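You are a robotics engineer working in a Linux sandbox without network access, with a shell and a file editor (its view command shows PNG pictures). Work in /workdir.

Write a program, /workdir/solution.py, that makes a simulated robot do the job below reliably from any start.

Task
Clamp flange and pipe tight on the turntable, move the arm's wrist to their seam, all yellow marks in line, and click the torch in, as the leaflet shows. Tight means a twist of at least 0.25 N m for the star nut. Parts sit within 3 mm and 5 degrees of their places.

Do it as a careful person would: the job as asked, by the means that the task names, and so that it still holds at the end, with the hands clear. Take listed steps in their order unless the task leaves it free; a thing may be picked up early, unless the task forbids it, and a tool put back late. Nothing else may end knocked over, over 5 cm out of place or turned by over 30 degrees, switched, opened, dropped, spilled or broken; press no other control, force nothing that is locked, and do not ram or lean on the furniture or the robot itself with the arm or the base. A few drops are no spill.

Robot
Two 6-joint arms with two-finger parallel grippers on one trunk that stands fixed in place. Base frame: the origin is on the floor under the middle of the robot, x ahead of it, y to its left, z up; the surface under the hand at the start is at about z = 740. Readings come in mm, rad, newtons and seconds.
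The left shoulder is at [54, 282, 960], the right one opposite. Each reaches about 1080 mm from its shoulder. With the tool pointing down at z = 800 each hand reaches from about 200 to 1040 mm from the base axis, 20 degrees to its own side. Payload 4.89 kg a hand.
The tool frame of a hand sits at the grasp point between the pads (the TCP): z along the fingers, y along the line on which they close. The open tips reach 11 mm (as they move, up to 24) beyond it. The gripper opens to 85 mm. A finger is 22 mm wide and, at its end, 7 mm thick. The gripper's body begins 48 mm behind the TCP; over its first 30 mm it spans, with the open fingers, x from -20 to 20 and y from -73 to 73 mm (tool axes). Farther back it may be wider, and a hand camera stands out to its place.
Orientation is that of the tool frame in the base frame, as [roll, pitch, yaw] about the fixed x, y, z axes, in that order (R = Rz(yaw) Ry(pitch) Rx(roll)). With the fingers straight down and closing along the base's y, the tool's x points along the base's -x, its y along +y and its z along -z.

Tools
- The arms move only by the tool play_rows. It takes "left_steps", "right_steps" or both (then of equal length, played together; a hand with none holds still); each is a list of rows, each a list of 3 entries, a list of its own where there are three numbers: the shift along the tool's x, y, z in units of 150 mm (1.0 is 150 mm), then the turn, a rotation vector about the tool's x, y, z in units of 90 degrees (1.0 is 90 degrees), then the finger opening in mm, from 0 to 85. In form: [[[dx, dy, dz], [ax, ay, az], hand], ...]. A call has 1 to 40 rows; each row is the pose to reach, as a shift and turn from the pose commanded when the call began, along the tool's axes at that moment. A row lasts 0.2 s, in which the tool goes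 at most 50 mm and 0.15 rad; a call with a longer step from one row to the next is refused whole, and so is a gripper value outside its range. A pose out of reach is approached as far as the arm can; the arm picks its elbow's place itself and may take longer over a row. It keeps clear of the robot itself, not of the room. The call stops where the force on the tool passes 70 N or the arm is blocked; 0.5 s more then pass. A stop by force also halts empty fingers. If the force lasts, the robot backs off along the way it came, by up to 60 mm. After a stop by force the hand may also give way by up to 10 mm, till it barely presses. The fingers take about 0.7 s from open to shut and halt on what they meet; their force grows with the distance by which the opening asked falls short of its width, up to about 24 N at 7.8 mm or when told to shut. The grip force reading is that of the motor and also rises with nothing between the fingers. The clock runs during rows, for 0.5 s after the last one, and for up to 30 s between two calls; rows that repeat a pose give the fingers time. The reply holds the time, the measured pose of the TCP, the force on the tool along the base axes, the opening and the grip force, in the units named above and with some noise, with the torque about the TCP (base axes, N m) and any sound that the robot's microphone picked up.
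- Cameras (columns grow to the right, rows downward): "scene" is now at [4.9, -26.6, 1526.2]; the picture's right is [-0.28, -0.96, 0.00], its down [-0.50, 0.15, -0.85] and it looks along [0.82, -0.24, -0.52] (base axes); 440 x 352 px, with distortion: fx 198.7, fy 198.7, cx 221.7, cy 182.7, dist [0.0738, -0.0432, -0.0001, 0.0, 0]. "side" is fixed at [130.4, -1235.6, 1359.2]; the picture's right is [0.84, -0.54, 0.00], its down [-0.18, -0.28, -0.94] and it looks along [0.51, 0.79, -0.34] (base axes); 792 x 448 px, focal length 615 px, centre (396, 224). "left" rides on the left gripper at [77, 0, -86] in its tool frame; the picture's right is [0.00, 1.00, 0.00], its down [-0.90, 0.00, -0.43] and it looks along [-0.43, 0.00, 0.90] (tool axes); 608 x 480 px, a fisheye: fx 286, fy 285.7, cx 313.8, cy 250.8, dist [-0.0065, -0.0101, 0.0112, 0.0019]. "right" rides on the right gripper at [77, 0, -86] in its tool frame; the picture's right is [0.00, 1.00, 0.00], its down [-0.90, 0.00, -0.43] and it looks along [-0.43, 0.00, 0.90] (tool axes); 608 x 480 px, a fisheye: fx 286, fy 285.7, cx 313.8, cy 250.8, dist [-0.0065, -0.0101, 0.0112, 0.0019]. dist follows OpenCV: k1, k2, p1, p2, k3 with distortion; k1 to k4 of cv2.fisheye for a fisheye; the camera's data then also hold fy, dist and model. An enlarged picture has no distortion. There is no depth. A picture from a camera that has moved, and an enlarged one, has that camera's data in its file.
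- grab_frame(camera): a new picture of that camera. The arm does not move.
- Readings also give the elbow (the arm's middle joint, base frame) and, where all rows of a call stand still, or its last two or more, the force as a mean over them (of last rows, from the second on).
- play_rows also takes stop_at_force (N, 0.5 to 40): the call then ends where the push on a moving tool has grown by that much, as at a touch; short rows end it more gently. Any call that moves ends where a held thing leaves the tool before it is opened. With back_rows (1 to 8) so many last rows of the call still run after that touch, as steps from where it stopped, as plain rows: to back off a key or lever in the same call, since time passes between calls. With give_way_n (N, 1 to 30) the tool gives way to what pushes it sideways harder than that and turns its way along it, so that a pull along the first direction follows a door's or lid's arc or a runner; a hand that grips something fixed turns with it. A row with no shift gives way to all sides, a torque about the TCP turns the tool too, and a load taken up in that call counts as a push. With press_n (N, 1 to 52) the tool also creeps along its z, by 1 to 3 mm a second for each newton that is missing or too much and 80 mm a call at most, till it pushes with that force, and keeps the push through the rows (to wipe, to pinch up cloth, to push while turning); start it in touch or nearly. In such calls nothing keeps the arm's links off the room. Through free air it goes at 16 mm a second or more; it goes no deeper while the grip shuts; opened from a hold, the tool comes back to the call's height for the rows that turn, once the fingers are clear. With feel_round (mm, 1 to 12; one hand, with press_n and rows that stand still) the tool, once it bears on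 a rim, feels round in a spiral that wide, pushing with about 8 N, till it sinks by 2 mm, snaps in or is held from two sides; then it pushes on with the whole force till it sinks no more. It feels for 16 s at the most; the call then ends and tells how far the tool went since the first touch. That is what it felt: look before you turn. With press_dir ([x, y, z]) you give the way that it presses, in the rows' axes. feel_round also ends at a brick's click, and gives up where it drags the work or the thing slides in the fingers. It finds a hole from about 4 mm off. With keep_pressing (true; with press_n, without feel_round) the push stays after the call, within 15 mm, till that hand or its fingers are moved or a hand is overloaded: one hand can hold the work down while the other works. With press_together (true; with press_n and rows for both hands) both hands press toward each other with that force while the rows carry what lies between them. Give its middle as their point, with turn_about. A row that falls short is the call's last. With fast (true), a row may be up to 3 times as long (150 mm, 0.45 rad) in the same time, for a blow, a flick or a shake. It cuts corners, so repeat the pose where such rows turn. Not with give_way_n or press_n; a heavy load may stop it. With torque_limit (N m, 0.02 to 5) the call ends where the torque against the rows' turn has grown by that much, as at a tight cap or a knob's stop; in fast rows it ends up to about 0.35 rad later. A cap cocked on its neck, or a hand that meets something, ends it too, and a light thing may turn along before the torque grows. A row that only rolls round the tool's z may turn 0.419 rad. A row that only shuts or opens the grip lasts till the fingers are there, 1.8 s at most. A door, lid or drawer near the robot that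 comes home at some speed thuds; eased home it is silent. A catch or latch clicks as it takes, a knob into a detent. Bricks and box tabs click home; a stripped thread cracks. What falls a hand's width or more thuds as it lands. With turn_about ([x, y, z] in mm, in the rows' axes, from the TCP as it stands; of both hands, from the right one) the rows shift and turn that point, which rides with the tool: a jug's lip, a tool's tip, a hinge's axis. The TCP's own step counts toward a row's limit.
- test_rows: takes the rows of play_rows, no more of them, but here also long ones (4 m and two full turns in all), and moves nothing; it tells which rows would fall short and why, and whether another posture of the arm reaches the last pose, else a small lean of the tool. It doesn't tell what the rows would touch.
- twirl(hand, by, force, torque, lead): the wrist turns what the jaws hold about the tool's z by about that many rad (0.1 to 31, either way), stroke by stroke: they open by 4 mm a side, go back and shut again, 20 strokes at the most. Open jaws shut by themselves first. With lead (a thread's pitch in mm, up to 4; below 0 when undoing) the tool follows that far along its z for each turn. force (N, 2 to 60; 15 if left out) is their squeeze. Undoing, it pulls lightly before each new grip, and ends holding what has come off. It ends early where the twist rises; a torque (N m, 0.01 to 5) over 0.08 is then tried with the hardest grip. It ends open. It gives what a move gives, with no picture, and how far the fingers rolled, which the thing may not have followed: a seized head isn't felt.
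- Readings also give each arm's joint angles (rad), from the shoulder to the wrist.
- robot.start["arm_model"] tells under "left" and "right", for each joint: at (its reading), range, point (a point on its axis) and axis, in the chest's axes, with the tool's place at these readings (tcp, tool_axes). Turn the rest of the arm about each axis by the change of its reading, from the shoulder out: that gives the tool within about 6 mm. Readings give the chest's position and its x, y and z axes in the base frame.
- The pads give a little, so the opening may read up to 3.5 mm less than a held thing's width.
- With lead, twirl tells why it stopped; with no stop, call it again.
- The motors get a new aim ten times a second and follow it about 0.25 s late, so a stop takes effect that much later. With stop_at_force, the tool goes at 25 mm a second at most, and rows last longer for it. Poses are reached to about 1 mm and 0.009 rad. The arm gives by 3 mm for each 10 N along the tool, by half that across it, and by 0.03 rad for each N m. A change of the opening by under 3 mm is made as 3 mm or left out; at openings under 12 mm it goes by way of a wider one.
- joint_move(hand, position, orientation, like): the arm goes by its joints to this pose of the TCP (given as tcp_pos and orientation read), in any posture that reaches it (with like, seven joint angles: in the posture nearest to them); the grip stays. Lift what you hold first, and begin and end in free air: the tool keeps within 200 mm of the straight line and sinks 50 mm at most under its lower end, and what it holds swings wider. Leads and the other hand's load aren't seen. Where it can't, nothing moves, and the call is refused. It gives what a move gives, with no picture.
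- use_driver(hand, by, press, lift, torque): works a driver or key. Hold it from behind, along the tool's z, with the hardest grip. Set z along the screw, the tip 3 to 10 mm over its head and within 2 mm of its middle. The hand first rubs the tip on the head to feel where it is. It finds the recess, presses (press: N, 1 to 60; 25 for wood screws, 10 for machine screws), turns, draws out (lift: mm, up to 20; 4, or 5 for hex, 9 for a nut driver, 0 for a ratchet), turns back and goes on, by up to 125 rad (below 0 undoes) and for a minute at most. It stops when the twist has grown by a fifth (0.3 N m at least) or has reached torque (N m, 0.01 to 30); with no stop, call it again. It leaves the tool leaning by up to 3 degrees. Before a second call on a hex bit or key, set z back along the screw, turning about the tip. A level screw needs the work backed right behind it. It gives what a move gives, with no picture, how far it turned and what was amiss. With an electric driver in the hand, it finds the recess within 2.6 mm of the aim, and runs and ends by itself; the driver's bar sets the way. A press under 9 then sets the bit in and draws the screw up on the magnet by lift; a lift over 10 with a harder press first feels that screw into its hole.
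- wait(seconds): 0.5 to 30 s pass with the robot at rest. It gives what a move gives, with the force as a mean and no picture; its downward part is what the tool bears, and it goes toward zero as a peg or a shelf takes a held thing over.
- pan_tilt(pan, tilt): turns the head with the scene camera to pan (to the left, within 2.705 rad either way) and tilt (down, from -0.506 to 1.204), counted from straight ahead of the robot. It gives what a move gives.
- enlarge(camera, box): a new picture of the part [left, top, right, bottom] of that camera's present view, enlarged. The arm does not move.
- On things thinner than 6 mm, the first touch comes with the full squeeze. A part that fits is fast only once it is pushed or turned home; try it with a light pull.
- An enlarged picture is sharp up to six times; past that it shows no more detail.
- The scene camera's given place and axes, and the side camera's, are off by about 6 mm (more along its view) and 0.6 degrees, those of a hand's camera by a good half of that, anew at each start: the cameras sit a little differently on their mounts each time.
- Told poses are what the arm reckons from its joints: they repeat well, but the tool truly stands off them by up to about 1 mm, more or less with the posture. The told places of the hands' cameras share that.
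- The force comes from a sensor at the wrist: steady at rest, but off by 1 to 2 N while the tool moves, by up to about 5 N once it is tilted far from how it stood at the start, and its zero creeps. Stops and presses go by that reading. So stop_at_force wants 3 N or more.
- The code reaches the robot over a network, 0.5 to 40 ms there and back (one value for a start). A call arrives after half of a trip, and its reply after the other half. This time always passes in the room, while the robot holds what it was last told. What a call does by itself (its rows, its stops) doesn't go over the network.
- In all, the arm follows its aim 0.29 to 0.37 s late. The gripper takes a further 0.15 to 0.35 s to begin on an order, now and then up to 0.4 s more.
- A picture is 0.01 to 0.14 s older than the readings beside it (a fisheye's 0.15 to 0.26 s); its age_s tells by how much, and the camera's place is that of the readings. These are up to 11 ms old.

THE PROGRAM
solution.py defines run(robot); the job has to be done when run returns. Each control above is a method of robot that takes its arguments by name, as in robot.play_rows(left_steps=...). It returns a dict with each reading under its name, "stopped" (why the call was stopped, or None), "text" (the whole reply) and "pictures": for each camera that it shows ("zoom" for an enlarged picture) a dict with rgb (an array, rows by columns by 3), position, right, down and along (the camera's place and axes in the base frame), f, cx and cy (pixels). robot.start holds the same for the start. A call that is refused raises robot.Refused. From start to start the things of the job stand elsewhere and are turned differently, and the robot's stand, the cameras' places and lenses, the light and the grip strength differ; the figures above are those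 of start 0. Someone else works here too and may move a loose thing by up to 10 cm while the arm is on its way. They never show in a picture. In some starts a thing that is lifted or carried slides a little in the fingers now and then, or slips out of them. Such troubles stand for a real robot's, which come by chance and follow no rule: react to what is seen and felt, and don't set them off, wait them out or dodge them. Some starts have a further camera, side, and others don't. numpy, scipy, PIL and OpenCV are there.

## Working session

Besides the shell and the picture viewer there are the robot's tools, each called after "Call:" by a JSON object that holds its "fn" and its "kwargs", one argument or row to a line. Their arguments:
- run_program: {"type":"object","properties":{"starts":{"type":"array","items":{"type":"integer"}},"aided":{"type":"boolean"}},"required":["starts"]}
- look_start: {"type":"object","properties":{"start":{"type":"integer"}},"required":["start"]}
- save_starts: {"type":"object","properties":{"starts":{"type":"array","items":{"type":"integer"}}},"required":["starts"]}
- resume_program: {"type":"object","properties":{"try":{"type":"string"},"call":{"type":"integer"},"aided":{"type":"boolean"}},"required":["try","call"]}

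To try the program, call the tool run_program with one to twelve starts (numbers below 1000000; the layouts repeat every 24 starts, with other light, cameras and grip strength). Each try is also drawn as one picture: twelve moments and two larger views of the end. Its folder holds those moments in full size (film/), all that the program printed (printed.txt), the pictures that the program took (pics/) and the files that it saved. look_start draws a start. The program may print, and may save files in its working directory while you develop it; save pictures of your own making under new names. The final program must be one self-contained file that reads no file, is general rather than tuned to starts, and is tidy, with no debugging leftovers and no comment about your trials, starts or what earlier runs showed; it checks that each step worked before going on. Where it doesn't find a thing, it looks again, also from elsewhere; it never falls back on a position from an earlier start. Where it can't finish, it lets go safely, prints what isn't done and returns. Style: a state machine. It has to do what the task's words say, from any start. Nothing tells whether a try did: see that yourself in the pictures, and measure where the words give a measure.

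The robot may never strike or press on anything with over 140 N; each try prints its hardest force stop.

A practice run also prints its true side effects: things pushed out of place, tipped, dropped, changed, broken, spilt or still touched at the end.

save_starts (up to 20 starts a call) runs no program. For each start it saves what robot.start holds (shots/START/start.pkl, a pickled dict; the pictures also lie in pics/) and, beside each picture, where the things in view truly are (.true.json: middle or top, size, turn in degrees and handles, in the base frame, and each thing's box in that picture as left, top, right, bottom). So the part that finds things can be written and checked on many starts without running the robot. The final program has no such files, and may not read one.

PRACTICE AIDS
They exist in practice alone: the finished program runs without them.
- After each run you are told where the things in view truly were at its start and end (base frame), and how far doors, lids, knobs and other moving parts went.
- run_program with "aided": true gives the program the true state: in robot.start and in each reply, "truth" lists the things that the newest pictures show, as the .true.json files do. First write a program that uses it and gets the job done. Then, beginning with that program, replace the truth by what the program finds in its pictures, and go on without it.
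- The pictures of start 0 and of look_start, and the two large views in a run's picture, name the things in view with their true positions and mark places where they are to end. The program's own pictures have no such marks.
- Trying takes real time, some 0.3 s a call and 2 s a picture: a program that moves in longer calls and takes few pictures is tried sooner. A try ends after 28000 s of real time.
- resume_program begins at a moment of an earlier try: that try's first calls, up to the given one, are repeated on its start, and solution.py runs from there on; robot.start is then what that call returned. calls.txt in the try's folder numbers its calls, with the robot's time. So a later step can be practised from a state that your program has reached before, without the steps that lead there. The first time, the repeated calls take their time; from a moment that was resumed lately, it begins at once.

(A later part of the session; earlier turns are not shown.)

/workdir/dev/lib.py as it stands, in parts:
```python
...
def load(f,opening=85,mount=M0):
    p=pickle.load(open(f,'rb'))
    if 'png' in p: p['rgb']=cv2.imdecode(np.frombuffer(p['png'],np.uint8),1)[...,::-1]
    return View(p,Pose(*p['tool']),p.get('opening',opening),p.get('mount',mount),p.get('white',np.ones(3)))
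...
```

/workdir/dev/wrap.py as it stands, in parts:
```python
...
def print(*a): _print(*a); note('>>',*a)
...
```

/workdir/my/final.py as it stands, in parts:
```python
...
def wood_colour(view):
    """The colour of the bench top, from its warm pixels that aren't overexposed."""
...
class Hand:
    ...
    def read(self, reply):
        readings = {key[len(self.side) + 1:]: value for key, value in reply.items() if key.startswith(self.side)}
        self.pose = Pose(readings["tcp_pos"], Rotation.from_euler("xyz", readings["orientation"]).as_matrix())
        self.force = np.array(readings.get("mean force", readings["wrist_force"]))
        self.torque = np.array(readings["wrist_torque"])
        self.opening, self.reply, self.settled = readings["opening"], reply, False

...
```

```bash
cd /workdir && cat src/d_scene.py
```

```text
# ---------------------------------------------------------------------------- finding things

LIKELY = 0.55                   # a likeness that is worth a close look
SURE, CLEAR = 0.95, 1.25        # a quality that will do, and one that leaves no room for a better guess


def nudged(pose, x, frame=np.eye(3)):
    """The pose, shifted by the first three numbers and turned by the last three, along the frame's axes."""
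    return pose.turned(frame @ x[3:6], pose.p).shifted(frame @ x[:3])


def widths_for(view, point, doubt):
    """Search widths in pixels that start wide enough for a doubt of so many mm."""
    return np.geomspace(max(doubt * view.scale(point), 4), 2.5, 5).round()


def wood_colour(view):
    """The colour of the bench top, from its warm pixels that aren't overexposed."""
    points = on_bench(view.tool.p + 220 * X) + lattice(260, 6)
    rgb = view.smooth[view.spots(points[view.shows(points, [])])]
    warmth = np.log((rgb[:, 0] + 8) / (rgb[:, 2] + 8))
    wood = rgb[(warmth > 0.18) & (warmth < 0.6) & (rgb.max(1) < 253)]
    return np.percentile(wood, 60, axis=0) if len(wood) > 50 else np.median(rgb, axis=0)


def patches(view, colour, middle, blockers):
    """The places on the bench, round the middle, where a patch of the colour stands out."""
    points = on_bench(middle, 12) + lattice(640, 5)
    tinted = view.tints[colour][view.spots(points)].reshape(round(len(points) ** 0.5), -1)
    contrast = cv2.GaussianBlur(tinted, (0, 0), 3) - cv2.GaussianBlur(tinted, (0, 0), 9)
    peaks = points[((contrast == cv2.dilate(contrast, np.ones((9, 9)))) & (contrast > 0.04)).ravel()]
    return peaks[view.shows(peaks, blockers)]


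def find_rig(view):
    """The rig with its joints at their detents, or None."""
    guesses = [Rig(Pose(on_bench(view.tool.p + [ahead, aside, 0]), turn(Z, yaw)), [90, 45, 0])
               for ahead in (130, 280, 430) for aside in range(-450, 451, 150) for yaw in range(-28, 29, 7)]
    rig, shift, _ = match(view, guesses, Rig.fixed, lattice(75, 7.5), 4)
    guesses = [rig.changed(shift, yaw) for yaw in range(-6, 7, 2)]
    rig, shift, _ = match(view, guesses, Rig.fixed, lattice(21, 3), 1.5)
    rig = rig.changed(shift)
    x = fit([view], lambda x, _: rig.changed(x[:3], x[3]).fixed(), [5, 5, 8, 3], (4, 3, 3, 2))
    rig = find_detents(view, rig.changed(x[:3], x[3]))
    return rig.changed(-x[2] * Z) if view.support(rig.fixed(), rig.arm()) > 0.45 else None


def find_detents(view, rig):
    for joint in JOINTS * 2:
        guesses = [rig.bent(joint, angle) for angle in joint.detents]
        rig = match(view, guesses, Rig.arm, lattice(4, 2), 2, rig.fixed())[0]
    return rig


def calibrate(hand, views, rig, rig_doubt):
    """Finds how the hand's camera sits on its mount, and the rig's exact place, from views of the rig."""
    def build(x, view):
        seen_from = view.camera @ (view.told @ Pose(x[:3], spin(x[3:6]))).inverse()
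        return [(shape, seen_from @ pose) for shape, pose in rig.changed(x[6:9], x[9]).body()]

    for view in views:
        view.calibrate(np.zeros(6))
    spread = [3, 3, 3, 0.35, 0.35, 0.35] + [rig_doubt * k for k in (1, 1, 0.1, 0.1)]
    x = fit(views, build, spread, (12, 8, 6, 4, 3, 2.5, 2.5))
    hand.mount = x[:6]
    for view in views:
        view.calibrate(hand.mount)
    return rig.changed(x[6:9], x[9])


def in_sight(view, thing, pose, blockers):
    """One if enough of the thing shows in the view to judge it by, and more than one line of it; else less."""
    normals = view.outline(thing.body(pose), blockers)[2]
    roundness = np.linalg.eigvalsh(normals.T @ normals / max(len(normals), 1))[0]
    return min(view.shows(pose.at(thing.points), blockers).mean() / 0.6, roundness / 0.15, 1)


def rough_rests(view, thing, ways, blockers):
    """For each spot and tilt of the ways, and each yaw: the likeness, best first, the place and the angles."""
    shifts, rests = lattice(66 if thing is STAND else 22, 2), []
    for spot, tilt in ways:
        for yaw in range(0, 360, 4 if thing is TORCH else 15) if tilt % 180 else (0,):
            guesses = [np.array([tilt, yaw, bearing]) for bearing in thing.bearings]
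            angles, shift, score = match(view, guesses, lambda angles: thing.body(thing.resting(spot, *angles)),
                                         shifts, 1.5, blockers)
            rests.append((score, spot + shift, angles))
    return sorted(rests, key=lambda rest: -rest[0])


def fine_rests(view, thing, ways, blockers):
    """The likeliest rests whose axes differ, each fitted to the view: its quality, first tilt and pose."""
    axes = []
    for _, point, angles in rough_rests(view, thing, ways, blockers):
        axis = thing.resting(point, *angles).z
        if len(axes) < 10 and all(angle_between(axis, other) > 16 for other in axes):
            axes.append(axis)
            spread = [3, 3, 1, 3, 6, 6] if angles[0] % 180 else [3, 3, 0.1, 0.1, 0.1, 6]
            x = fit([view], lambda x, _: thing.body(thing.resting(point + x[:3], *angles + x[3:])), spread,
                    widths_for(view, point, 4), blockers)
            pose = thing.resting(point + x[:3], *angles + x[3:])
            yield view.quality(thing.body(pose), blockers) * in_sight(view, thing, pose, blockers), angles[0], pose


class Scene:
    """What is known of the things on the bench."""

    def __init__(self, rig):
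        self.rig, self.leaflet = rig, None
        self.loose = {}         # the poses of the things that lie about
        self.fitted = []        # the parts that sit on the stud, and the torch once it is in

    def seat(self, thing):
        if thing is TORCH:
            return self.rig.socket @ Pose(15 * Z)
        return self.rig.stud @ Pose(thing.seat * Z)

    def gap(self, thing, pose):
        """How far out of its seat the thing is at that pose; infinite if it isn't on the way in."""
        offset = self.seat(thing).local(pose.p)
        return offset[2] if length(offset[:2]) < 12 and offset[2] > -5 else np.inf

    def stack(self):
        return [item for part in self.fitted if part is not TORCH for item in part.body(self.seat(part))]

    def torch_in_socket(self):
        return TORCH in self.fitted or TORCH in self.loose and self.gap(TORCH, self.loose[TORCH]) < 4

    def arm(self, rig, without=None):
        carries = without is not TORCH and self.torch_in_socket()
        return rig.arm() + (TORCH.body(rig.socket @ Pose(15 * Z)) if carries else [])

    def clutter(self, without=None):
        body = placed(LEAFLET, self.leaflet) if self.leaflet else []
        return body + [item for thing, pose in self.loose.items() for item in thing.body(pose)
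                       if thing is not without and not (thing is TORCH and self.torch_in_socket())]

    def visible(self, without=None):
        """All that can hide something."""
        return self.rig.fixed() + self.arm(self.rig, without) + self.stack() + self.clutter(without)

    def floor(self, point):
        """The point of the rig's plate or of the bench's free front part under that point, or None."""
        local = (self.rig.base.local(point) * [1, 1, 0])[None]
        if BENCH_TOP.distance(local - Z)[0] > 0 or BENCH_BACK[0].distance(local + Z)[0] < 0:
            return None
        return on_bench(point, PLATE.high[2] if PLATE.distance(local + Z)[0] < 0 else 0)

    def find_leaflet(self, view):
        def standing(point, yaw, lean):
            return Pose(point, turn(Z, yaw) @ turn(Y, lean - 90))

        sheet, blockers = functools.partial(placed, LEAFLET), self.rig.body()
        guesses = [standing(self.rig.base.at([x, y, 0]), yaw, 23)
                   for yaw in range(-24, 25, 4) for x in (50, 170) for y in range(130, 620, 120)]
        pose, shift, _ = match(view, guesses, sheet, lattice(60, 6), 4, blockers)
        guesses = [standing(pose.p + shift, np.degrees(np.arctan2(-pose.y[0], pose.y[1])) + yaw, lean)
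                   for yaw in range(-6, 7, 2) for lean in range(17, 30, 3)]
        pose, shift, score = match(view, guesses, sheet, lattice(21, 3), 2, blockers)
        if score > 0.75:
            self.leaflet = pose.shifted(shift)

    def search(self, hand, view, thing, thorough=False):
        """Looks closely at the likeliest places for the thing in the view. True if it is at one of them."""
        blockers = self.visible(without=thing)
        spots = list(patches(view, thing.colour, self.rig.base.at(BENCH_TOP.middle), blockers))
        if thorough and thing in (FLANGE, PIPE):
            tiles = PLATE.middle + lattice(180, 36)
            spots += list(self.rig.base.at(tiles[PLATE.distance(tiles) < 0]))
        tilts, places = thing.rests if thorough else thing.rests[:1], []
        for spot in (spot for spot in map(self.floor, spots) if spot is not None):
            score, point, angles = rough_rests(view, thing, itertools.product([spot], tilts), blockers)[0]
            pose = thing.resting(point, *angles)
            places.append((score * in_sight(view, thing, pose, blockers), pose))
        places.sort(key=lambda place: -place[0])
        return any(self.inspect(hand, thing, pose) for score, pose in places[:5 if thorough else 3] if score > LIKELY)

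    def review(self, hand, view):
        """Sees whether the parts in the view still lie where they did, and looks anew for those that don't."""
        for part, pose in list(self.loose.items()):
            if part in PARTS and in_sight(view, part, pose, self.visible(without=part)) == 1:
                del self.loose[part]
                if not self.inspect(hand, part, pose):
                    self.search(hand, view, part, thorough=True)

    def inspect(self, hand, thing, expected):
        """Looks closely where the thing is expected and notes its pose. True if it is there."""
        return self.identify(hand.look_at(expected.at(thing.middle), thing.radius + 22), thing, expected)

    def identify(self, view, thing, expected):
        """Tries the thing as it should rest, then as it can rest, then leaning on what is next to it."""
        blockers, floor = self.visible(without=thing), self.floor(expected.at(thing.middle))
        if floor is None:
            return False
        spot, solids = on_bench(expected.at(thing.cue * Z), floor[2] - BENCH), self.rig.fixed() + self.clutter(thing)
        trials = [[(spot, tilt)] for tilt in thing.rests]
        if clearance(spot[None], solids, 200) < thing.radius + 20:
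            trials += [[(on_bench(spot, height), tilt) for tilt in thing.leans] for height in {0, floor[2] - BENCH}]
        best, found = SURE, None
        for ways in trials:
            for quality, tilt, pose in fine_rests(view, thing, ways, blockers) if best < CLEAR else ():
                gap, leans = clearance(pose.at(thing.points), solids), tilt not in thing.rests
                quality -= 0.1 * (tilt != thing.rests[0]) + 0.05 * leans + 0.2 * (gap < -4 or leans and gap > 5)
                if quality > best:
                    best, found = quality, pose
        note("identify", thing.name, [round(float(best), 2)], *((found.p, found.z) if found else ("none at", spot)))
        if found:
            self.loose[thing] = found
        return bool(found)

    def find_at_seat(self, view, thing):
        """Notes the thing's pose if it is on the stud or in the socket, home, stuck or cocked. True if it is."""
        seat, blockers = self.seat(thing), self.visible(without=thing)
        self.loose.pop(thing, None)
        gaps = np.arange(0, thing.guide - thing.seat + 5, 4)
        straight = [about_axis(seat, bearing).shifted(gap * seat.z) for gap in gaps for bearing in thing.bearings]
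        cocked = [seat @ Pose(gap * Z, turn(turn(Z, way) @ X, tilt))
                  for gap in gaps for way in range(0, 360, 30) for tilt in (6, 14, 22)]
        searches = [(straight, lattice(2, 1, [seat.z]), [0.6, 0.6, 2, 1, 1, 6])]
        if thing in (FLANGE, PIPE):
            searches.append((cocked, lattice(8, 2), [2, 2, 2, 5, 5, 6]))
        for guesses, shifts, spread in searches:
            pose, shift, _ = match(view, guesses, thing.body, shifts, 1, blockers)
            pose = pose.shifted(shift)
            x = fit([view], lambda x, _: thing.body(nudged(pose, x, seat.R)), spread,
                    widths_for(view, pose.p, 2.5), blockers)
            pose = nudged(pose, x, seat.R)
            quality = view.quality(thing.body(pose), blockers)
            note("at seat", thing.name, round(quality, 2), seat.local(pose.p), np.round(pose.z, 3).tolist())
            if quality > SURE:
                self.loose[thing] = pose
                return True
        return False

    def read_joints(self, view):
        """The angles of the teaching arm's joints, or None if the view doesn't show them and the wrist's knob."""
        blockers, sightings = self.rig.fixed() + self.stack() + self.clutter(), []
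        near = [angle + np.arange(-4, 5, 2) for angle in self.rig.angles]
        anywhere = [range(joint.detents.start, joint.detents.stop, 3) for joint in JOINTS]
        for ranges, doubt in ((near, 0), (anywhere, 0.05)):
            rig = self.rig
            for joint in JOINTS * 2:
                guesses = [rig.bent(joint, angle) for angle in ranges[joint.index]]
                rig = match(view, guesses, self.arm, np.zeros((1, 3)), 2, blockers)[0]
            x = fit([view], lambda x, _: self.arm(rig.changed(x[3:], bends=x[:3])), [3, 3, 3, 0.3, 0.3, 0.3],
                    widths_for(view, rig.socket.p, 4), blockers)
            rig = rig.changed(x[3:], bends=x[:3])
            support = view.support(self.arm(rig), blockers)
            knob = view.quality([(WRIST_KNOB, rig.knobs[WRIST.index])], blockers + self.arm(rig))
            note("joints", rig.angles, x[3:], round(support, 2), round(knob, 2))
            if support > 0.37 and knob > 0.8:
                sightings.append((support + knob - doubt, rig.angles))
        if not sightings:
            return None
        angles = max(sightings, key=lambda sighting: sighting[0])[1]
        detents = np.round(angles / 15) * 15
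        return np.where(np.abs(angles - detents) < DETENT_PULL, detents, angles)

    def measure_load(self, view, load, mate):
        """Notes how the load sits in the fingers; gives how far off its mate seems in the same view."""
        thing, tool = load.thing, view.tool
        shifts = np.vstack([lattice(12, 1, (tool.x, tool.z)) + k * tool.y for k in (-1, 0, 1)])

        def moved(pose, x):
            return about_axis(nudged(pose, x, tool.R), x[9])

        sightings = []
        for middle in (0, 8, -8, 16, -16, 24, -24):
            guesses = [about_axis((tool @ load.pose).turned((middle + k) * tool.y, tool.at(10 * Z)), bearing)
                       for k in (-3, 0, 3) for bearing in thing.bearings]
            pose, shift, _ = match(view, guesses, thing.body, shifts, 0.7)
            pose = pose.shifted(shift)
            x = fit([view], lambda x, _: thing.body(moved(pose, x)) + [(s, p.shifted(x[6:9])) for s, p in mate],
                    [6, 1, 6, 1, 4, 1, 0.5, 0.5, 0.3, 6], widths_for(view, pose.p, 2))
            sightings.append((view.quality(thing.body(moved(pose, x))) - 0.004 * abs(middle), moved(pose, x), x[6:9]))
        quality, pose, offset = max(sightings, key=lambda sighting: sighting[0])
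        note("load", thing.name, [round(float(s[0]), 2) for s in sightings], "moved", (tool.inverse() @ pose).p - load.pose.p,
             tool.R.T @ swing((tool @ load.pose).z, pose.z), "mate", offset)
        if quality > SURE - 0.1:
            load.pose = tool.inverse() @ pose
        return offset
```

```bash
cd /workdir && ls runs/026_start96 | head -80; cat runs/026_start96/log.txt | cut -c1-220 | head -120; cat dev/show.py dev/lib.py
```

```text
calls.txt
film
film.png
log.txt
pics
printed.txt
s036_take_stock.pkl
s059_approach.pkl
s059_next_step.pkl
s065_find.pkl
s065_next_step.pkl
s082_approach.pkl
s087_find.pkl
s087_next_step.pkl
s094_approach.pkl
s099_find.pkl
s099_next_step.pkl
s127_approach.pkl
s132_find.pkl
s132_next_step.pkl
s149_approach.pkl
s154_find.pkl
s154_next_step.pkl
s167_approach.pkl
s173_find.pkl
s173_next_step.pkl
s183_approach.pkl
s188_find.pkl
s188_next_step.pkl
s194_approach.pkl
s201_find.pkl
s201_next_step.pkl
s224_approach.pkl
s229_find.pkl
s229_next_step.pkl
s247_approach.pkl
s252_find.pkl
s252_next_step.pkl
s265_approach.pkl
s270_find.pkl
s270_next_step.pkl
s281_approach.pkl
s286_find.pkl
s286_next_step.pkl
s292_approach.pkl
s298_find.pkl
s298_next_step.pkl
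s321_approach.pkl
s326_find.pkl
s326_next_step.pkl
s343_approach.pkl
s348_find.pkl
s348_next_step.pkl
s362_approach.pkl
s367_find.pkl
s367_next_step.pkl
s378_approach.pkl
s385_find.pkl
s385_next_step.pkl
s391_approach.pkl
s396_find.pkl
s396_next_step.pkl
s418_approach.pkl
s424_find.pkl
s424_next_step.pkl
s442_approach.pkl
s447_find.pkl
s447_next_step.pkl
s461_approach.pkl
s467_find.pkl
s467_next_step.pkl
s477_approach.pkl
s482_find.pkl
s482_next_step.pkl
s488_approach.pkl
s493_find.pkl
s493_next_step.pkl
s515_approach.pkl
s520_finish.pkl
s520_next_step.pkl
  0    0.0 r [ 530.4 -273.8  415.7] z [-0.0, -0.0, -1.0] q6 2 F [0. 0. 0.] T [0.0, 0.0, 0.0] op 85.2 
  0    0.0 l [517.5 214.7 411. ] z [0.0, 0.0, -1.0] q6 -9 F [0. 0. 0.] T [0.0, 0.0, 0.0] op 85.2 
== survey None call 0
  1    1.9 l [499.5 450.2 380. ] z [-0.0, -0.0, -1.0] q6 -0 F [ 0.2 -0.4 -0.1] T [0.07, 0.01, 0.01] op 85.2 
  2    3.6 r [ 650.  -419.8  400.1] z [0.34, -0.0, -0.94] q6 -0 F [-0.2  0.3 -0.9] T [-0.02, -0.06, 0.0] op 85.2 
  3    4.6 r [ 650.  -419.9  400. ] z [0.34, -0.0, -0.94] q6 -0 F [ 0.1  0.6 -0.9] T [-0.04, -0.03, 0.01] op 85.2 
       view 4 look right
       view 5 look_at right
identify torch stand [0.95] none at [ 860.4 -563.   740. ]
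  6   11.2 r [ 762.4 -155.3  269.7] z [0.32, 0.12, -0.94] q6 -60 F [-0.1 -0.1 -1. ] T [0.05, -0.05, 0.01] op 85.2 
  7   12.3 r [ 762.3 -155.4  269.8] z [0.32, 0.12, -0.94] q6 -60 F [-0.  -0.3 -1. ] T [0.05, -0.03, 0.01] op 85.2 
       view 8 look right
       view 9 look_at right
 10   14.9 r [ 762.3 -155.3  269.7] z [0.32, 0.12, -0.94] q6 -0 F [-0.1 -0.4 -0.7] T [0.06, -0.05, 0.03] op 85.2 
 11   15.9 r [ 762.3 -155.3  269.7] z [0.32, 0.12, -0.94] q6 -0 F [-0.1 -0.5 -0.8] T [0.09, -0.05, 0.03] op 85.2 
       view 12 look right
       view 13 look_at right
 14   18.5 r [ 762.2 -155.1  269.6] z [0.33, 0.12, -0.94] q6 60 F [-0.1 -0.1 -1.1] T [0.04, -0.05, 0.01] op 85.2 
 15   19.5 r [ 762.2 -155.1  269.7] z [0.32, 0.12, -0.94] q6 60 F [-0.1 -0.1 -1.2] T [0.06, -0.05, 0.02] op 85.2 
       view 16 look right
       view 17 look_at right
calibrated right [0.38, 4.85, -0.07, 0.04, 0.53, 0.01] [920.11, -340.62, 739.79] [1.0, 0.0003, 0.0]
 18   23.2 r [ 619.2 -511.6  300.1] z [0.42, 0.0, -0.91] q6 -26 F [-0.2 -0.3 -1.4] T [0.05, -0.08, 0.03] op 85.2 
 19   24.3 r [ 619.4 -511.4  300.1] z [0.42, 0.0, -0.91] q6 -26 F [ 0.2  0.3 -1.2] T [-0.05, -0.06, 0.0] op 85.2 
       view 20 look_at right
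joints [89.7 45.6  0.2] [0.3 0.  0.4] 0.69 1.29
joints [89.7 45.6  0.2] [0.3 0.  0.4] 0.69 1.29
 21   29.0 r [ 500.1 -450.   380.1] z [0.01, 0.0, -1.0] q6 -0 F [ 0.   0.1 -0.2] T [0.02, 0.0, -0.03] op 85.2 
 22   31.3 l [639.8 139.3 389.8] z [0.34, 0.0, -0.94] q6 -15 F [-1.1  0.2  0.1] T [-0.02, -0.14, -0.01] op 85.2 
 23   32.4 l [639.9 139.6 389.8] z [0.35, 0.0, -0.94] q6 -15 F [-1.   0.2  0. ] T [-0.04, -0.15, -0.01] op 85.2 
       view 24 look left
 25   34.7 l [773.1 -95.9 269.1] z [0.28, -0.2, -0.94] q6 -60 F [-0.9 -0.2 -1.2] T [0.0, -0.17, 0.01] op 85.2 
 26   35.7 l [773.  -96.  269.2] z [0.28, -0.2, -0.94] q6 -60 F [-1.1 -0.1 -0.9] T [-0.05, -0.19, 0.01] op 85.2 
       view 27 look left
       view 28 look_at left
 29   38.3 l [773.5 -96.  269.2] z [0.28, -0.2, -0.94] q6 0 F [-0.9  0.2 -0.9] T [-0.04, -0.16, 0.01] op 85.2 
 30   39.3 l [773.3 -96.1 269.6] z [0.28, -0.2, -0.94] q6 -0 F [-0.9  0.2 -1. ] T [-0.04, -0.15, 0.0] op 85.2 
       view 31 look left
       view 32 look_at left
 33   41.9 l [773.3 -96.3 269.6] z [0.28, -0.2, -0.94] q6 60 F [-1.  -0.2 -1. ] T [0.0, -0.16, 0.02] op 85.2 
 34   43.0 l [773.2 -96.2 269.6] z [0.28, -0.2, -0.94] q6 60 F [-0.9 -0.1 -1. ] T [-0.02, -0.16, 0.03] op 85.2 
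       view 35 look left
       view 36 look_at left
calibrated left [0.09, 0.65, 1.94, 0.52, 0.22, -0.25] [919.46, -340.8, 739.79] [1.0, -0.0004, 0.0]
== take_stock None call 36
 37   48.6 l [499.  450.2 379.7] z [0.0, -0.0, -1.0] q6 0 F [ 0.   0.1 -0.3] T [0.01, -0.02, 0.0] op 85.2 
 38   50.4 r [ 640.2 -460.5  389.8] z [0.34, 0.0, -0.94] q6 -19 F [ 0.2  0.6 -0.6] T [-0.08, 0.01, -0.01] op 85.2 
 39   51.4 r [ 640.5 -460.5  389.8] z [0.34, 0.0, -0.94] q6 -19 F [-0.1  0.3 -0.5] T [-0.02, -0.05, 0.01] op 85.2 
       view 40 look right
       view 41 look_at right
identify torch stand [0.95] none at [ 868.6 -561.6  740. ]
       view 42 look_at right
identify torch stand [0.95] none at [1090.6 -140.6  740. ]
 43   56.0 r [ 640.1 -100.5  389.8] z [0.34, 0.0, -0.94] q6 18 F [ 0.4 -0.1 -1.2] T [0.04, -0.01, 0.04] op 85.2 
 44   57.0 r [ 640.1 -100.6  389.7] z [0.34, 0.0, -0.94] q6 18 F [ 0.3 -0.  -1.1] T [0.04, 0.0, 0.02] op 85.2 
       view 45 look right
       view 46 look_at right
identify mandrel [0.95] none at [794.6 249.4 740. ]
       view 47 look_at right
identify washer [0.95] none at [702.6 -47.6 740. ]
       view 48 look_at right
identify star nut [1.27] [797.4 250.3 740. ] [ 0. -0.  1.]
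 49   64.2 r [ 500.1 -449.6  379.9] z [-0.0, -0.0, -1.0] q6 0 F [-0.1  0.5  0.3] T [-0.05, 0.01, -0.01] op 85.2 
 50   66.5 l [639.2 139.1 390.1] z [0.34, 0.0, -0.94] q6 -15 F [-0.8 -0.3 -0.1] T [0.05, -0.12, 0.03] op 85.2 
 51   67.5 l [639.4 139.5 390.1] z [0.34, 0.0, -0.94] q6 -15 F [-0.7  0.1 -0.2] T [0.01, -0.12, 0.0] op 85.2 
       view 52 look left
       view 53 look_at left
       view 54 look_at left
identify torch stand [0.96] [ 867.  -557.4  740. ] [-0. -0.  1.]
       view 55 look_at left
identify torch [1.27] [ 906.7 -475.3  755.9] [0.7 0.7 0. ]
       view 56 look_at left
identify mandrel [1.27] [705.8 -53.  740. ] [0. 0. 1.]
       view 57 look_at left
identify flange [1.17] [850.9  42.6 740. ] [-0.  0.  1.]
       view 58 look_at left
identify pipe [1.5] [717.4  57.5 740. ] [ 0. -0.  1.]
       view 59 look_at left
identify washer [1.34] [982.2  38.9 740. ] [-0. -0.  1.]
== next_step None call 59
== approach mandrel call 59
 60   77.9 l [499.5 450.  379.3] z [-0.0, -0.01, -1.0] q6 0 F [-0.7 -0.2 -0.6] T [0.05, -0.11, 0.0] op 85.2 
 61   81.2 r [701.4 -53.5  98.2] z [0.41, 0.11, -0.91] q6 5 F [-0.1  0.1 -1. ] T [0.01, -0.07, 0.02] op 49.2 
 62   82.3 r [701.6 -53.6  98.3] z [0.41, 0.11, -0.91] q6 5 F [-0.2  0.1 -0.9] T [0.02, -0.09, 0.02] op 49.2 
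       view 63 look_at right
identify mandrel [0.95] none at [705.8 -53.  740. ]
       view 64 look right
       view 65 look_at right
identify mandrel [0.95] none at [785.6 236.4 740. ]
== next_step mandrel call 65
== find mandrel call 65
 66   94.3 r [ 640.  -100.5  389.9] z [0.35, 0.0, -0.94] q6 18 F [ 0.2  0.1 -1.4] T [0.01, -0.03, 0.01] op 85.2 
 67   95.3 r [ 639.9 -100.6  389.8] z [0.34, 0.0, -0.94] q6 18 F [ 0.   0.3 -1.3] T [-0.02, -0.06, 0.0] op 85.2 
       view 68 look right
       view 69 look_at right
identify star nut [1.26] [797.4 250.6 740. ] [ 0. -0.  1.]
       view 70 look_at right
identify flange [0.95] none at [850.9  42.6 740. ]
       view 71 look_at right
identify flange [0.95] none at [771.5 -93.2 748. ]
       view 72 look_at right
identify pipe [0.99] [718.4  58.6 740. ] [-0.  0.  1.]
       view 73 look_at right
identify washer [0.95] none at [982.2  38.9 740. ]
       view 74 look_at right
identify washer [0.95] none at [702.6 -47.6 740. ]
       view 75 look_at right
identify mandrel [0.95] none at [795.6 253.4 740. ]
 76  118.8 r [ 499.9 -449.4  379.8] z [0.01, 0.01, -1.0] q6 -0 F [ 0.1  0.5 -0.2] T [-0.07, 0.04, 0.02] op 85.2 
 77  121.1 l [640.1 139.1 390. ] z [0.34, 0.01, -0.94] q6 -15 F [-0.9 -0.1  0.1] T [0.02, -0.1, 0.0] op 85.2 
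 78  122.1 l [640.2 139.4 389.9] z [0.34, 0.0, -0.94] q6 -15 F [-0.9  0.3  0. ] T [-0.04, -0.12, -0.01] op 85.2 
       view 79 look left
       view 80 look_at left
identify star nut [1.38] [796.4 249.4 740. ] [ 0. -0.  1.]
       view 81 look_at left
identify pipe [1.5] [717.9  57.6 740. ] [ 0. -0.  1.]
       view 82 look_at left
identify mandrel [1.29] [706.1 -53.  740. ] [0. 0. 1.]
== approach mandrel call 82
 83  125.4 l [499.3 450.  379.8] z [0.0, -0.0, -1.0] q6 0 F [0.2 0.1 0. ] T [-0.01, 0.03, 0.01] op 85.2 
# show.py run n n n ... : the views side by side
exec(open('/workdir/dev/lib.py').read())
run=sys.argv[1]; ims=[]
for n in sys.argv[2:]:
    v=load(f'runs/{run}/v{int(n):03d}.pkl'); im=np.ascontiguousarray(v.rgb.astype(np.uint8)); cv2.putText(im,n,(5,20),0,.7,(255,255,0),2); ims.append(im)
grid(ims,'my/show.png',min(3,len(ims)))
import sys,glob,pickle,json,os
from PIL import Image
exec(''.join(open(f).read() for f in sorted(glob.glob('/workdir/src/[a-z]_*.py'))))
note=print
np.set_printoptions(precision=2,suppress=True,linewidth=200)
M0=np.array([-1.77,-.41,.45,.12,.048,-.03])
def load(f,opening=85,mount=M0):
    p=pickle.load(open(f,'rb'))
    if 'png' in p: p['rgb']=cv2.imdecode(np.frombuffer(p['png'],np.uint8),1)[...,::-1]
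    return View(p,Pose(*p['tool']),p.get('opening',opening),p.get('mount',mount),p.get('white',np.ones(3)))
def start_view(s,side):
    st=pickle.load(open(f'/workdir/shots/{s}/start.pkl','rb'))
    return View(st['pictures'][side],Pose(st[side+'_tcp_pos'],Rotation.from_euler('xyz',st[side+'_orientation']).as_matrix()),85,np.zeros(6),np.ones(3))
def truth(s):
    th={}
    for f in glob.glob(f'/workdir/shots/{s}/pics/*.true.json'):
        for t in json.load(open(f))['things']: th[t['name']]=t
    return th
def draw(v,body,blockers=(),s=1,text=None):
    im=cv2.resize(v.rgb.astype(np.uint8),None,fx=s,fy=s,interpolation=cv2.INTER_CUBIC)
    _,px,n=v.outline(body,blockers)
    if len(px):
        off,tr=v.snap(px,n,4)
        for u,o,t in zip((px+.5)*s-.5,off,tr): cv2.circle(im,(int(u[0]*8),int(u[1]*8)),8,(0,255,0) if abs(o)<1.3 and t>0 else (255,0,255),-1,cv2.LINE_AA,3)
    if text: cv2.putText(im,text,(4,14),0,.45,(255,255,0),1)
    return im
def grid(ims,name,nc=3,s=1):
    ims=[cv2.resize(i,None,fx=s,fy=s,interpolation=cv2.INTER_AREA) for i in ims]
    w=max(i.shape[1] for i in ims);h=max(i.shape[0] for i in ims)
    M=np.zeros((h*((len(ims)+nc-1)//nc),w*nc,3),np.uint8)
    for k,i in enumerate(ims): M[(k//nc)*h:(k//nc)*h+i.shape[0],(k%nc)*w:(k%nc)*w+i.shape[1]]=i
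    Image.fromarray(M).save(name)
def ortho(v,o,u,w,ur,vr,sc=5,step=10):
    o,u,w=map(lambda a:np.array(a,float),(o,u,w))
    U,V=np.meshgrid(np.arange(ur[0],ur[1],1/sc),np.arange(vr[1],vr[0],-1/sc)); P=o+U[...,None]*u+V[...,None]*w
    uv=v.pixels(P.reshape(-1,3)).reshape(*U.shape,2).astype(np.float32)
    im=cv2.remap(v.rgb.astype(np.uint8),uv[...,0],uv[...,1],cv2.INTER_CUBIC); ov=im.copy()
    A=np.arange(np.ceil(ur[0]/step)*step,ur[1],step); B=np.arange(np.ceil(vr[0]/step)*step,vr[1],step)
    for a in A: x=int(round((a-ur[0])*sc)); cv2.line(ov,(x,0),(x,im.shape[0]),(255,0,255),1)
    for a in B: y=int(round((vr[1]-a)*sc)); cv2.line(ov,(0,y),(im.shape[1],y),(255,0,255),1)
    im=cv2.addWeighted(im,.7,ov,.3,0)
    for a in A: cv2.putText(im,'%d'%a,(int(round((a-ur[0])*sc))+1,10),0,.33,(0,255,255),1)
    for a in B: cv2.putText(im,'%d'%a,(0,int(round((vr[1]-a)*sc))-2),0,.33,(0,255,255),1)
    return im
def shape_fit(views,model,P,free,widths=(10,6,4,3,3),verbose=True):
    """slow generic fit where shapes may change: model(P,view)->body"""
    from scipy.optimize import least_squares
    P=dict(P)
    for w in widths:
        obs=[]
        for v in views:
            b=model(P,v); _,px,n=v.outline(b); off,tr=v.snap(px,n,w); obs.append((px+off[:,None]*n,n,tr,px))
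        x0=np.array([P[k] for k in free],float); J=[];g=[];T=[]
        for v,(q,n,tr,px) in zip(views,obs):
            cols=[]
            for k in free:
                Q=dict(P); Q[k]+=.01; b=model(Q,v)
                pts=np.vstack([pose.at(s.edges(pose.local(v.camera.p))[0]) for s,pose in b]); u=v.pixels(pts)
                from scipy.spatial import cKDTree
                d,i=cKDTree(u).query(px); cols.append(np.where(d<.3,((u[i]-px)*n).sum(1)/.01,0))
            J.append(np.array(cols).T); g.append(((q-px)*n).sum(1)); T.append(tr)
        J,g,T=np.vstack(J),np.concatenate(g),np.concatenate(T); ch=np.zeros(len(free))
        for s in np.geomspace(w,max(w/6,.5),6):
            W=J.T*(T**2/(1+((g-J@ch)/s)**2)); ch=np.linalg.solve(W@J+np.eye(len(free))*.5,W@g)
        P.update(zip(free,x0+ch))
    if verbose: print({k:round(float(P[k]),2) for k in free},[round(v.support(model(P,v)),2) for v in views])
    return P
NAMES={'copper mandrel':MANDREL,'steel flange':FLANGE,'pipe stub':PIPE,'brass clamp washer':WASHER,'star nut':NUT,'teaching torch':TORCH}
def true_pose(t):
    if t['name']=='teaching torch':
        R=turn(Z,t['yaw']+90)@turn(Y,90); return Pose(np.array(t['centre'])+R[:,2]*19.5,R)
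    return Pose(on_bench(t['centre']),turn(Z,t['yaw']))
def true_rig(th): return Rig(Pose(on_bench(th['upper arm']['pivot'])),[90,45,0])
def state(f):
    """a pickled Job of a run"""
    w=open('/workdir/dev/wrap.py').read(); g=globals()
    if '_load' not in g: exec('import io\n'+w[w.index('def _shared'):w.index('def note')]+'\nclass _Robot: pass',g)
    return _load(open(f,'rb').read(),None)
def views_in(run,statename,what):
    """(job, view numbers) for each such state of a run"""
    import re; out=[]; cur=None
    for l in open(f'runs/{run}/log.txt'):
        if l.startswith('=='):
            cur=None
            if l.split()[1]==statename and what in l: cur=[]; out.append((f'runs/{run}/s{int(l.split()[-1]):03d}_{statename}.pkl',cur))
        elif 'view ' in l and cur is not None: cur.append(int(l.split()[1]))
    return out
```

```bash
cd /workdir && python dev/show.py 026_start96 4 45 63 52 56 70 && python - <<'E'
exec(open('/workdir/dev/lib.py').read())
for n in (4,45,63,52,56):
    v=load(f'runs/026_start96/v{n:03d}.pkl'); print(n,v.white, wood_colour(v) if n in (4,45,52) else '')
E
```

```text
4 [1. 1. 1.] [202.4  144.34 133.7 ]
45 [202.4  144.34 133.7 ] [161.35 145.    97.59]
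63 [202.4  144.34 133.7 ] 
52 [236.21 201.28 153.27] [203.42 171.69 130.1 ]
56 [236.21 201.28 153.27] 
```

View /workdir/my/show.png

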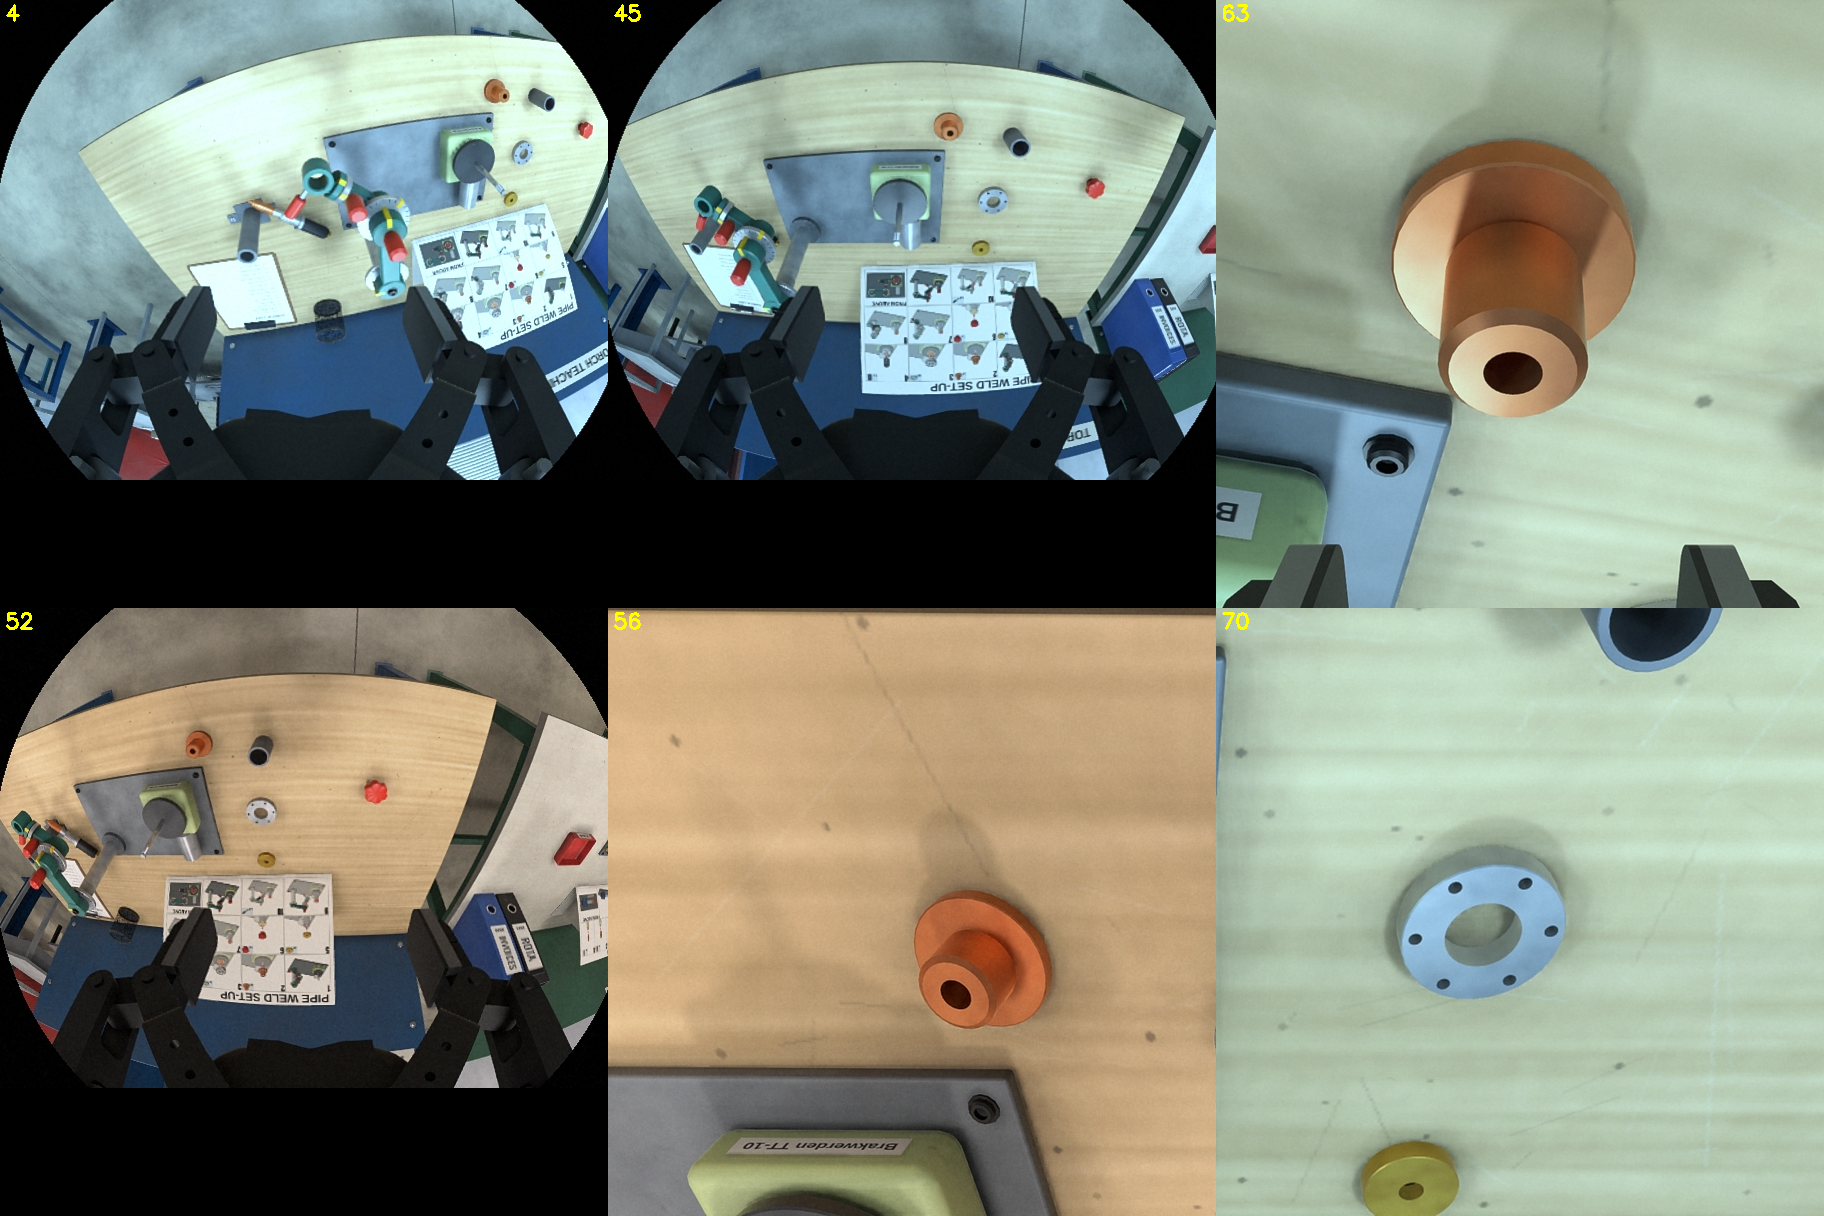

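```bash
cd /workdir && cat src/e_hand.py && grep -n "white\|wood_colour" src/*.py && ls shots | wc -l && ls runs | tr '\n' ' '
```

```text
# ---------------------------------------------------------------------------- moving a hand

DOWN = np.diag([-1.0, 1, -1])
UPPER_ARM_LENGTH, FOREARM_LENGTH, LINK_RADIUS = 425.0, 392.2, 55.0
WRIST_BACK, WRIST_AHEAD, WRIST_ASIDE = 242.0, 99.7, 133.5
MOST_STRETCH, MOST_ROLL = 814.0, 168.0


class Mishap(Exception):
    """A step has not gone as planned."""


@dataclass
class Load:
    thing: Thing
    pose: Pose              # in the tool's frame
    width: float


class Hand:
    """One arm: its readings, its kinematics, its camera and its plain moves."""

    def __init__(self, robot, side):
        self.robot, self.side = robot, side
        self.inward = 1 if side == "right" else -1
        self.shoulder = np.add(robot.start["chest position"], robot.start["arm_model"][side]["point"][0])
        self.lens = robot.start["pictures"][side]
        self.mount, self.white = np.zeros(6), np.ones(3)
        self.grip, self.load = 85, None
        self.read(robot.start)
        self.aim = self.pose

    def read(self, reply):
        readings = {key[len(self.side) + 1:]: value for key, value in reply.items() if key.startswith(self.side)}
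        self.pose = Pose(readings["tcp_pos"], Rotation.from_euler("xyz", readings["orientation"]).as_matrix())
        self.force = np.array(readings.get("mean force", readings["wrist_force"]))
        self.torque = np.array(readings["wrist_torque"])
        self.opening, self.reply, self.settled = readings["opening"], reply, False

    def heard(self, sound):
        return any("heard" in line and sound in line for line in self.reply["text"].splitlines())

    # kinematics

    def wrist(self, p, z):
        """The wrist's centre from the shoulder, the normal of the arm's plane and the fifth joint's axis."""
        centre = p - WRIST_BACK * z - self.shoulder
        azimuth = np.arctan2(centre[1], centre[0]) - np.arcsin(
            self.inward * min(WRIST_ASIDE / length(centre[:2]), 1))
        normal = np.array([-np.sin(azimuth), np.cos(azimuth), 0])
        return centre, normal, unit(cross(z, normal))

    def roll(self, pose):
        axis = self.wrist(pose.p, pose.z)[2]
        return np.degrees(np.arctan2(axis @ pose.y, -axis @ pose.x))

    def rolled(self, p, z, roll=0.0):
        """The tool's pose with the last joint at that angle; at 0 the camera is on the shoulder's side."""
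        x = turn(z, roll) @ -self.wrist(p, z)[2]
        return Pose(p, np.array([x, cross(z, x), z]).T)

    def leaning(self, p, lean, roll=0.0):
        """A pose with the fingers down and leaning away from the shoulder by that angle."""
        away = unit((p - self.shoulder) * [1, 1, 0])
        return self.rolled(p, turn(cross(away, Z), lean) @ -Z, roll)

    def links(self, pose):
        """Points along the forearm and the wrist, or None if the arm can't take that pose."""
        centre, normal, axis = self.wrist(pose.p, pose.z)
        bend = centre - WRIST_AHEAD * axis
        end = bend - self.inward * WRIST_ASIDE * normal
        stretch = length(end)
        if not 280 < stretch < MOST_STRETCH or abs(pose.z @ normal) > 0.88 or abs(self.roll(pose)) > MOST_ROLL:
            return None
        cosine = (UPPER_ARM_LENGTH ** 2 + stretch ** 2 - FOREARM_LENGTH ** 2) / (2 * UPPER_ARM_LENGTH * stretch)
        elbow = turn(normal, -np.degrees(np.arccos(cosine))) @ unit(end) * UPPER_ARM_LENGTH
        return self.shoulder + np.vstack([np.linspace(elbow, end, 12), np.linspace(end, bend, 4),
                                          np.linspace(bend, centre, 4)])

    def reaches(self, pose, spare=0.0):
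        """Whether the arm can take the pose, and go that much farther."""
        return all(self.links(pose.shifted(k * unit(pose.p - self.shoulder))) is not None for k in {0, spare})

    def eased(self, pose, about):
        """The pose, leaned about that point by the few degrees that it takes to come within reach."""
        side = unit(cross(pose.p - self.shoulder, Z))
        poses = (pose.turned(lean * side, about) for lean in np.arange(0, 4.1, 0.5))
        return next((leaned for leaned in poses if self.reaches(leaned, spare=4)), pose)

    def between(self, a, b, step, turn_step=7.0):
        """Poses from a to b on a straight line, with the last joint staying within its range."""
        rolls, tilt = (self.roll(a), self.roll(b)), swing(a.z, b.z)
        count = 1 + int(max(length(b.p - a.p) / step, angle_of(a.R.T @ b.R) / turn_step))
        while True:
            poses = [self.rolled(a.p + t * (b.p - a.p), spin(t * tilt) @ a.z, np.interp(t, (0, 1), rolls))
                     for t in np.linspace(0, 1, count + 1)]
            if all(angle_of(p.R.T @ q.R) < turn_step + 1 for p, q in zip(poses, poses[1:])) or count > 200:
                return poses[1:]
            count += 2

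    # moves

    def move(self, *goals, step=40, rest=0, grip=None, **options):
        """Goes through the goals in rows of that length, and rests for some rows. True if it was stopped."""
        poses = []
        for a, b in zip((self.aim, *goals), goals):
            poses += poses[-1:] + self.between(a, b, step)
        self.grip = self.grip if grip is None else grip
        return self.follow(poses + [goals[-1]] * rest, **options)

    def follow(self, poses, **options):
        """Plays one row for each pose. True if it was stopped."""
        while poses:
            near = list(itertools.takewhile(lambda p: angle_of(self.aim.R.T @ p.R) < 160, poses[:40]))
            poses = poses[len(near):]
            if self.play(near, **options):
                return True
        return False

    def play(self, poses, **options):
        steps = [self.aim.inverse() @ pose for pose in poses]
        rows = [[(s.p / 150).tolist(), (Rotation.from_matrix(s.R).as_rotvec(degrees=True) / 90).tolist(),
                 float(self.grip)] for s in steps]
        self.read(self.robot.play_rows(**{self.side + "_steps": rows}, **options))
        stopped = bool(self.reply["stopped"])
        astray = length(self.pose.p - poses[-1].p) > 2.5 and length(self.force) < 8
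        self.aim = self.pose if stopped or astray or "press_n" in options else poses[-1]
        self.mind_load()
        return stopped

    def mind_load(self):
        if self.load and self.opening < self.load.width - 10:
            name, self.load = self.load.thing.name, None
            raise Mishap(f"the {name} slipped out")

    def travel(self, *goals, **options):
        """A move through free air."""
        if self.move(*goals, **options) or length(self.pose.p - goals[-1].p) > 6:
            raise Mishap(f"the {self.side} hand didn't get through: {self.reply['stopped']}")

    def set_fingers(self, opening):
        self.load = None
        self.move(self.aim, grip=opening)

    def settle(self):
        """Lets the arm come to rest, as the pictures are older than the readings."""
        if not self.settled:
            self.read(self.robot.wait(seconds=0.5))
            self.settled = True
            self.mind_load()

    # pictures

    def look(self):
        self.settle()
        picture = self.robot.grab_frame(camera=self.side)["pictures"][self.side]
        return View(picture, self.pose, self.opening, self.mount, self.white)

    def look_at(self, point, radius):
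        """An enlarged picture of what lies within that radius of the point."""
        self.settle()
        seen = (self.pose @ CAMERA).local(point)
        size = np.array(self.lens["rgb"].shape[1::-1])
        half = np.clip(self.lens["f"] * radius / length(seen), 51, 200)
        middle = np.clip(project(self.lens, seen[None])[0], half, size - half)
        box = [int(v) for v in (*(middle - half), *(middle + half))]
        picture = self.robot.enlarge(camera=self.side, box=box)["pictures"]["zoom"]
        return View(picture, self.pose, self.opening, self.mount, self.white)


src/c_vision.py:14:    def __init__(self, picture, tool, opening, mount, white):
src/c_vision.py:15:        self.lens, self.tool, self.white = picture, tool, white
src/c_vision.py:28:        red, green, blue = np.log((cv2.GaussianBlur(self.rgb, (0, 0), 0.7) + 8) / (self.white + 8)).transpose(2, 0, 1)
src/d_scene.py:17:def wood_colour(view):
src/e_hand.py:28:        self.mount, self.white = np.zeros(6), np.ones(3)
src/e_hand.py:157:        return View(picture, self.pose, self.opening, self.mount, self.white)
src/e_hand.py:168:        return View(picture, self.pose, self.opening, self.mount, self.white)
src/g_job.py:143:            right.white = view.white = wood_colour(view)
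src/g_job.py:154:        left.white = wood_colour(view)
20
002_start0 003_start0 004_start0 005_start0 006_start0 007_start0 008_start0 009_start0 010_start0 011_start0 012_start0 013_start0 013_start1 013_start10 013_start11 013_start2 013_start3 013_start4 013_start5 013_start6 013_start7 013_start8 013_start9 014_start0 014_start2 014_start4 014_start8 015_start2 016_start13 016_start3 016_start5 016_start8 017_start0 017_start1 017_start10 017_start11 017_start12 017_start14 017_start15 017_start16 017_start2 017_start6 017_start7 017_start9 018_start15 018_start17 018_start18 018_start19 018_start24 018_start27 018_start28 018_start32 018_start33 018_start36 018_start37 018_start39 019_start0 019_start1 019_start2 019_start3 019_start4 019_start5 019_start6 019_start8 020_start20 020_start21 020_start22 020_start23 020_start25 020_start26 020_start29 020_start30 020_start41 020_start42 020_start43 020_start56 021_start0 021_start10 021_start11 021_start2 021_start3 021_start5 021_start6 021_start7 021_start8 021_start9 022_start12 022_start13 022_start14 022_start15 022_start16 022_start17 022_start18 022_start19 023_start1 023_start12 023_start13 023_start15 023_start17 023_start22 023_start23 023_start4 024_start17 025_start13 026_start100 026_start101 026_start102 026_start103 026_start104 026_start105 026_start106 026_start107 026_start96 026_start97 026_start98 026_start99 
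```

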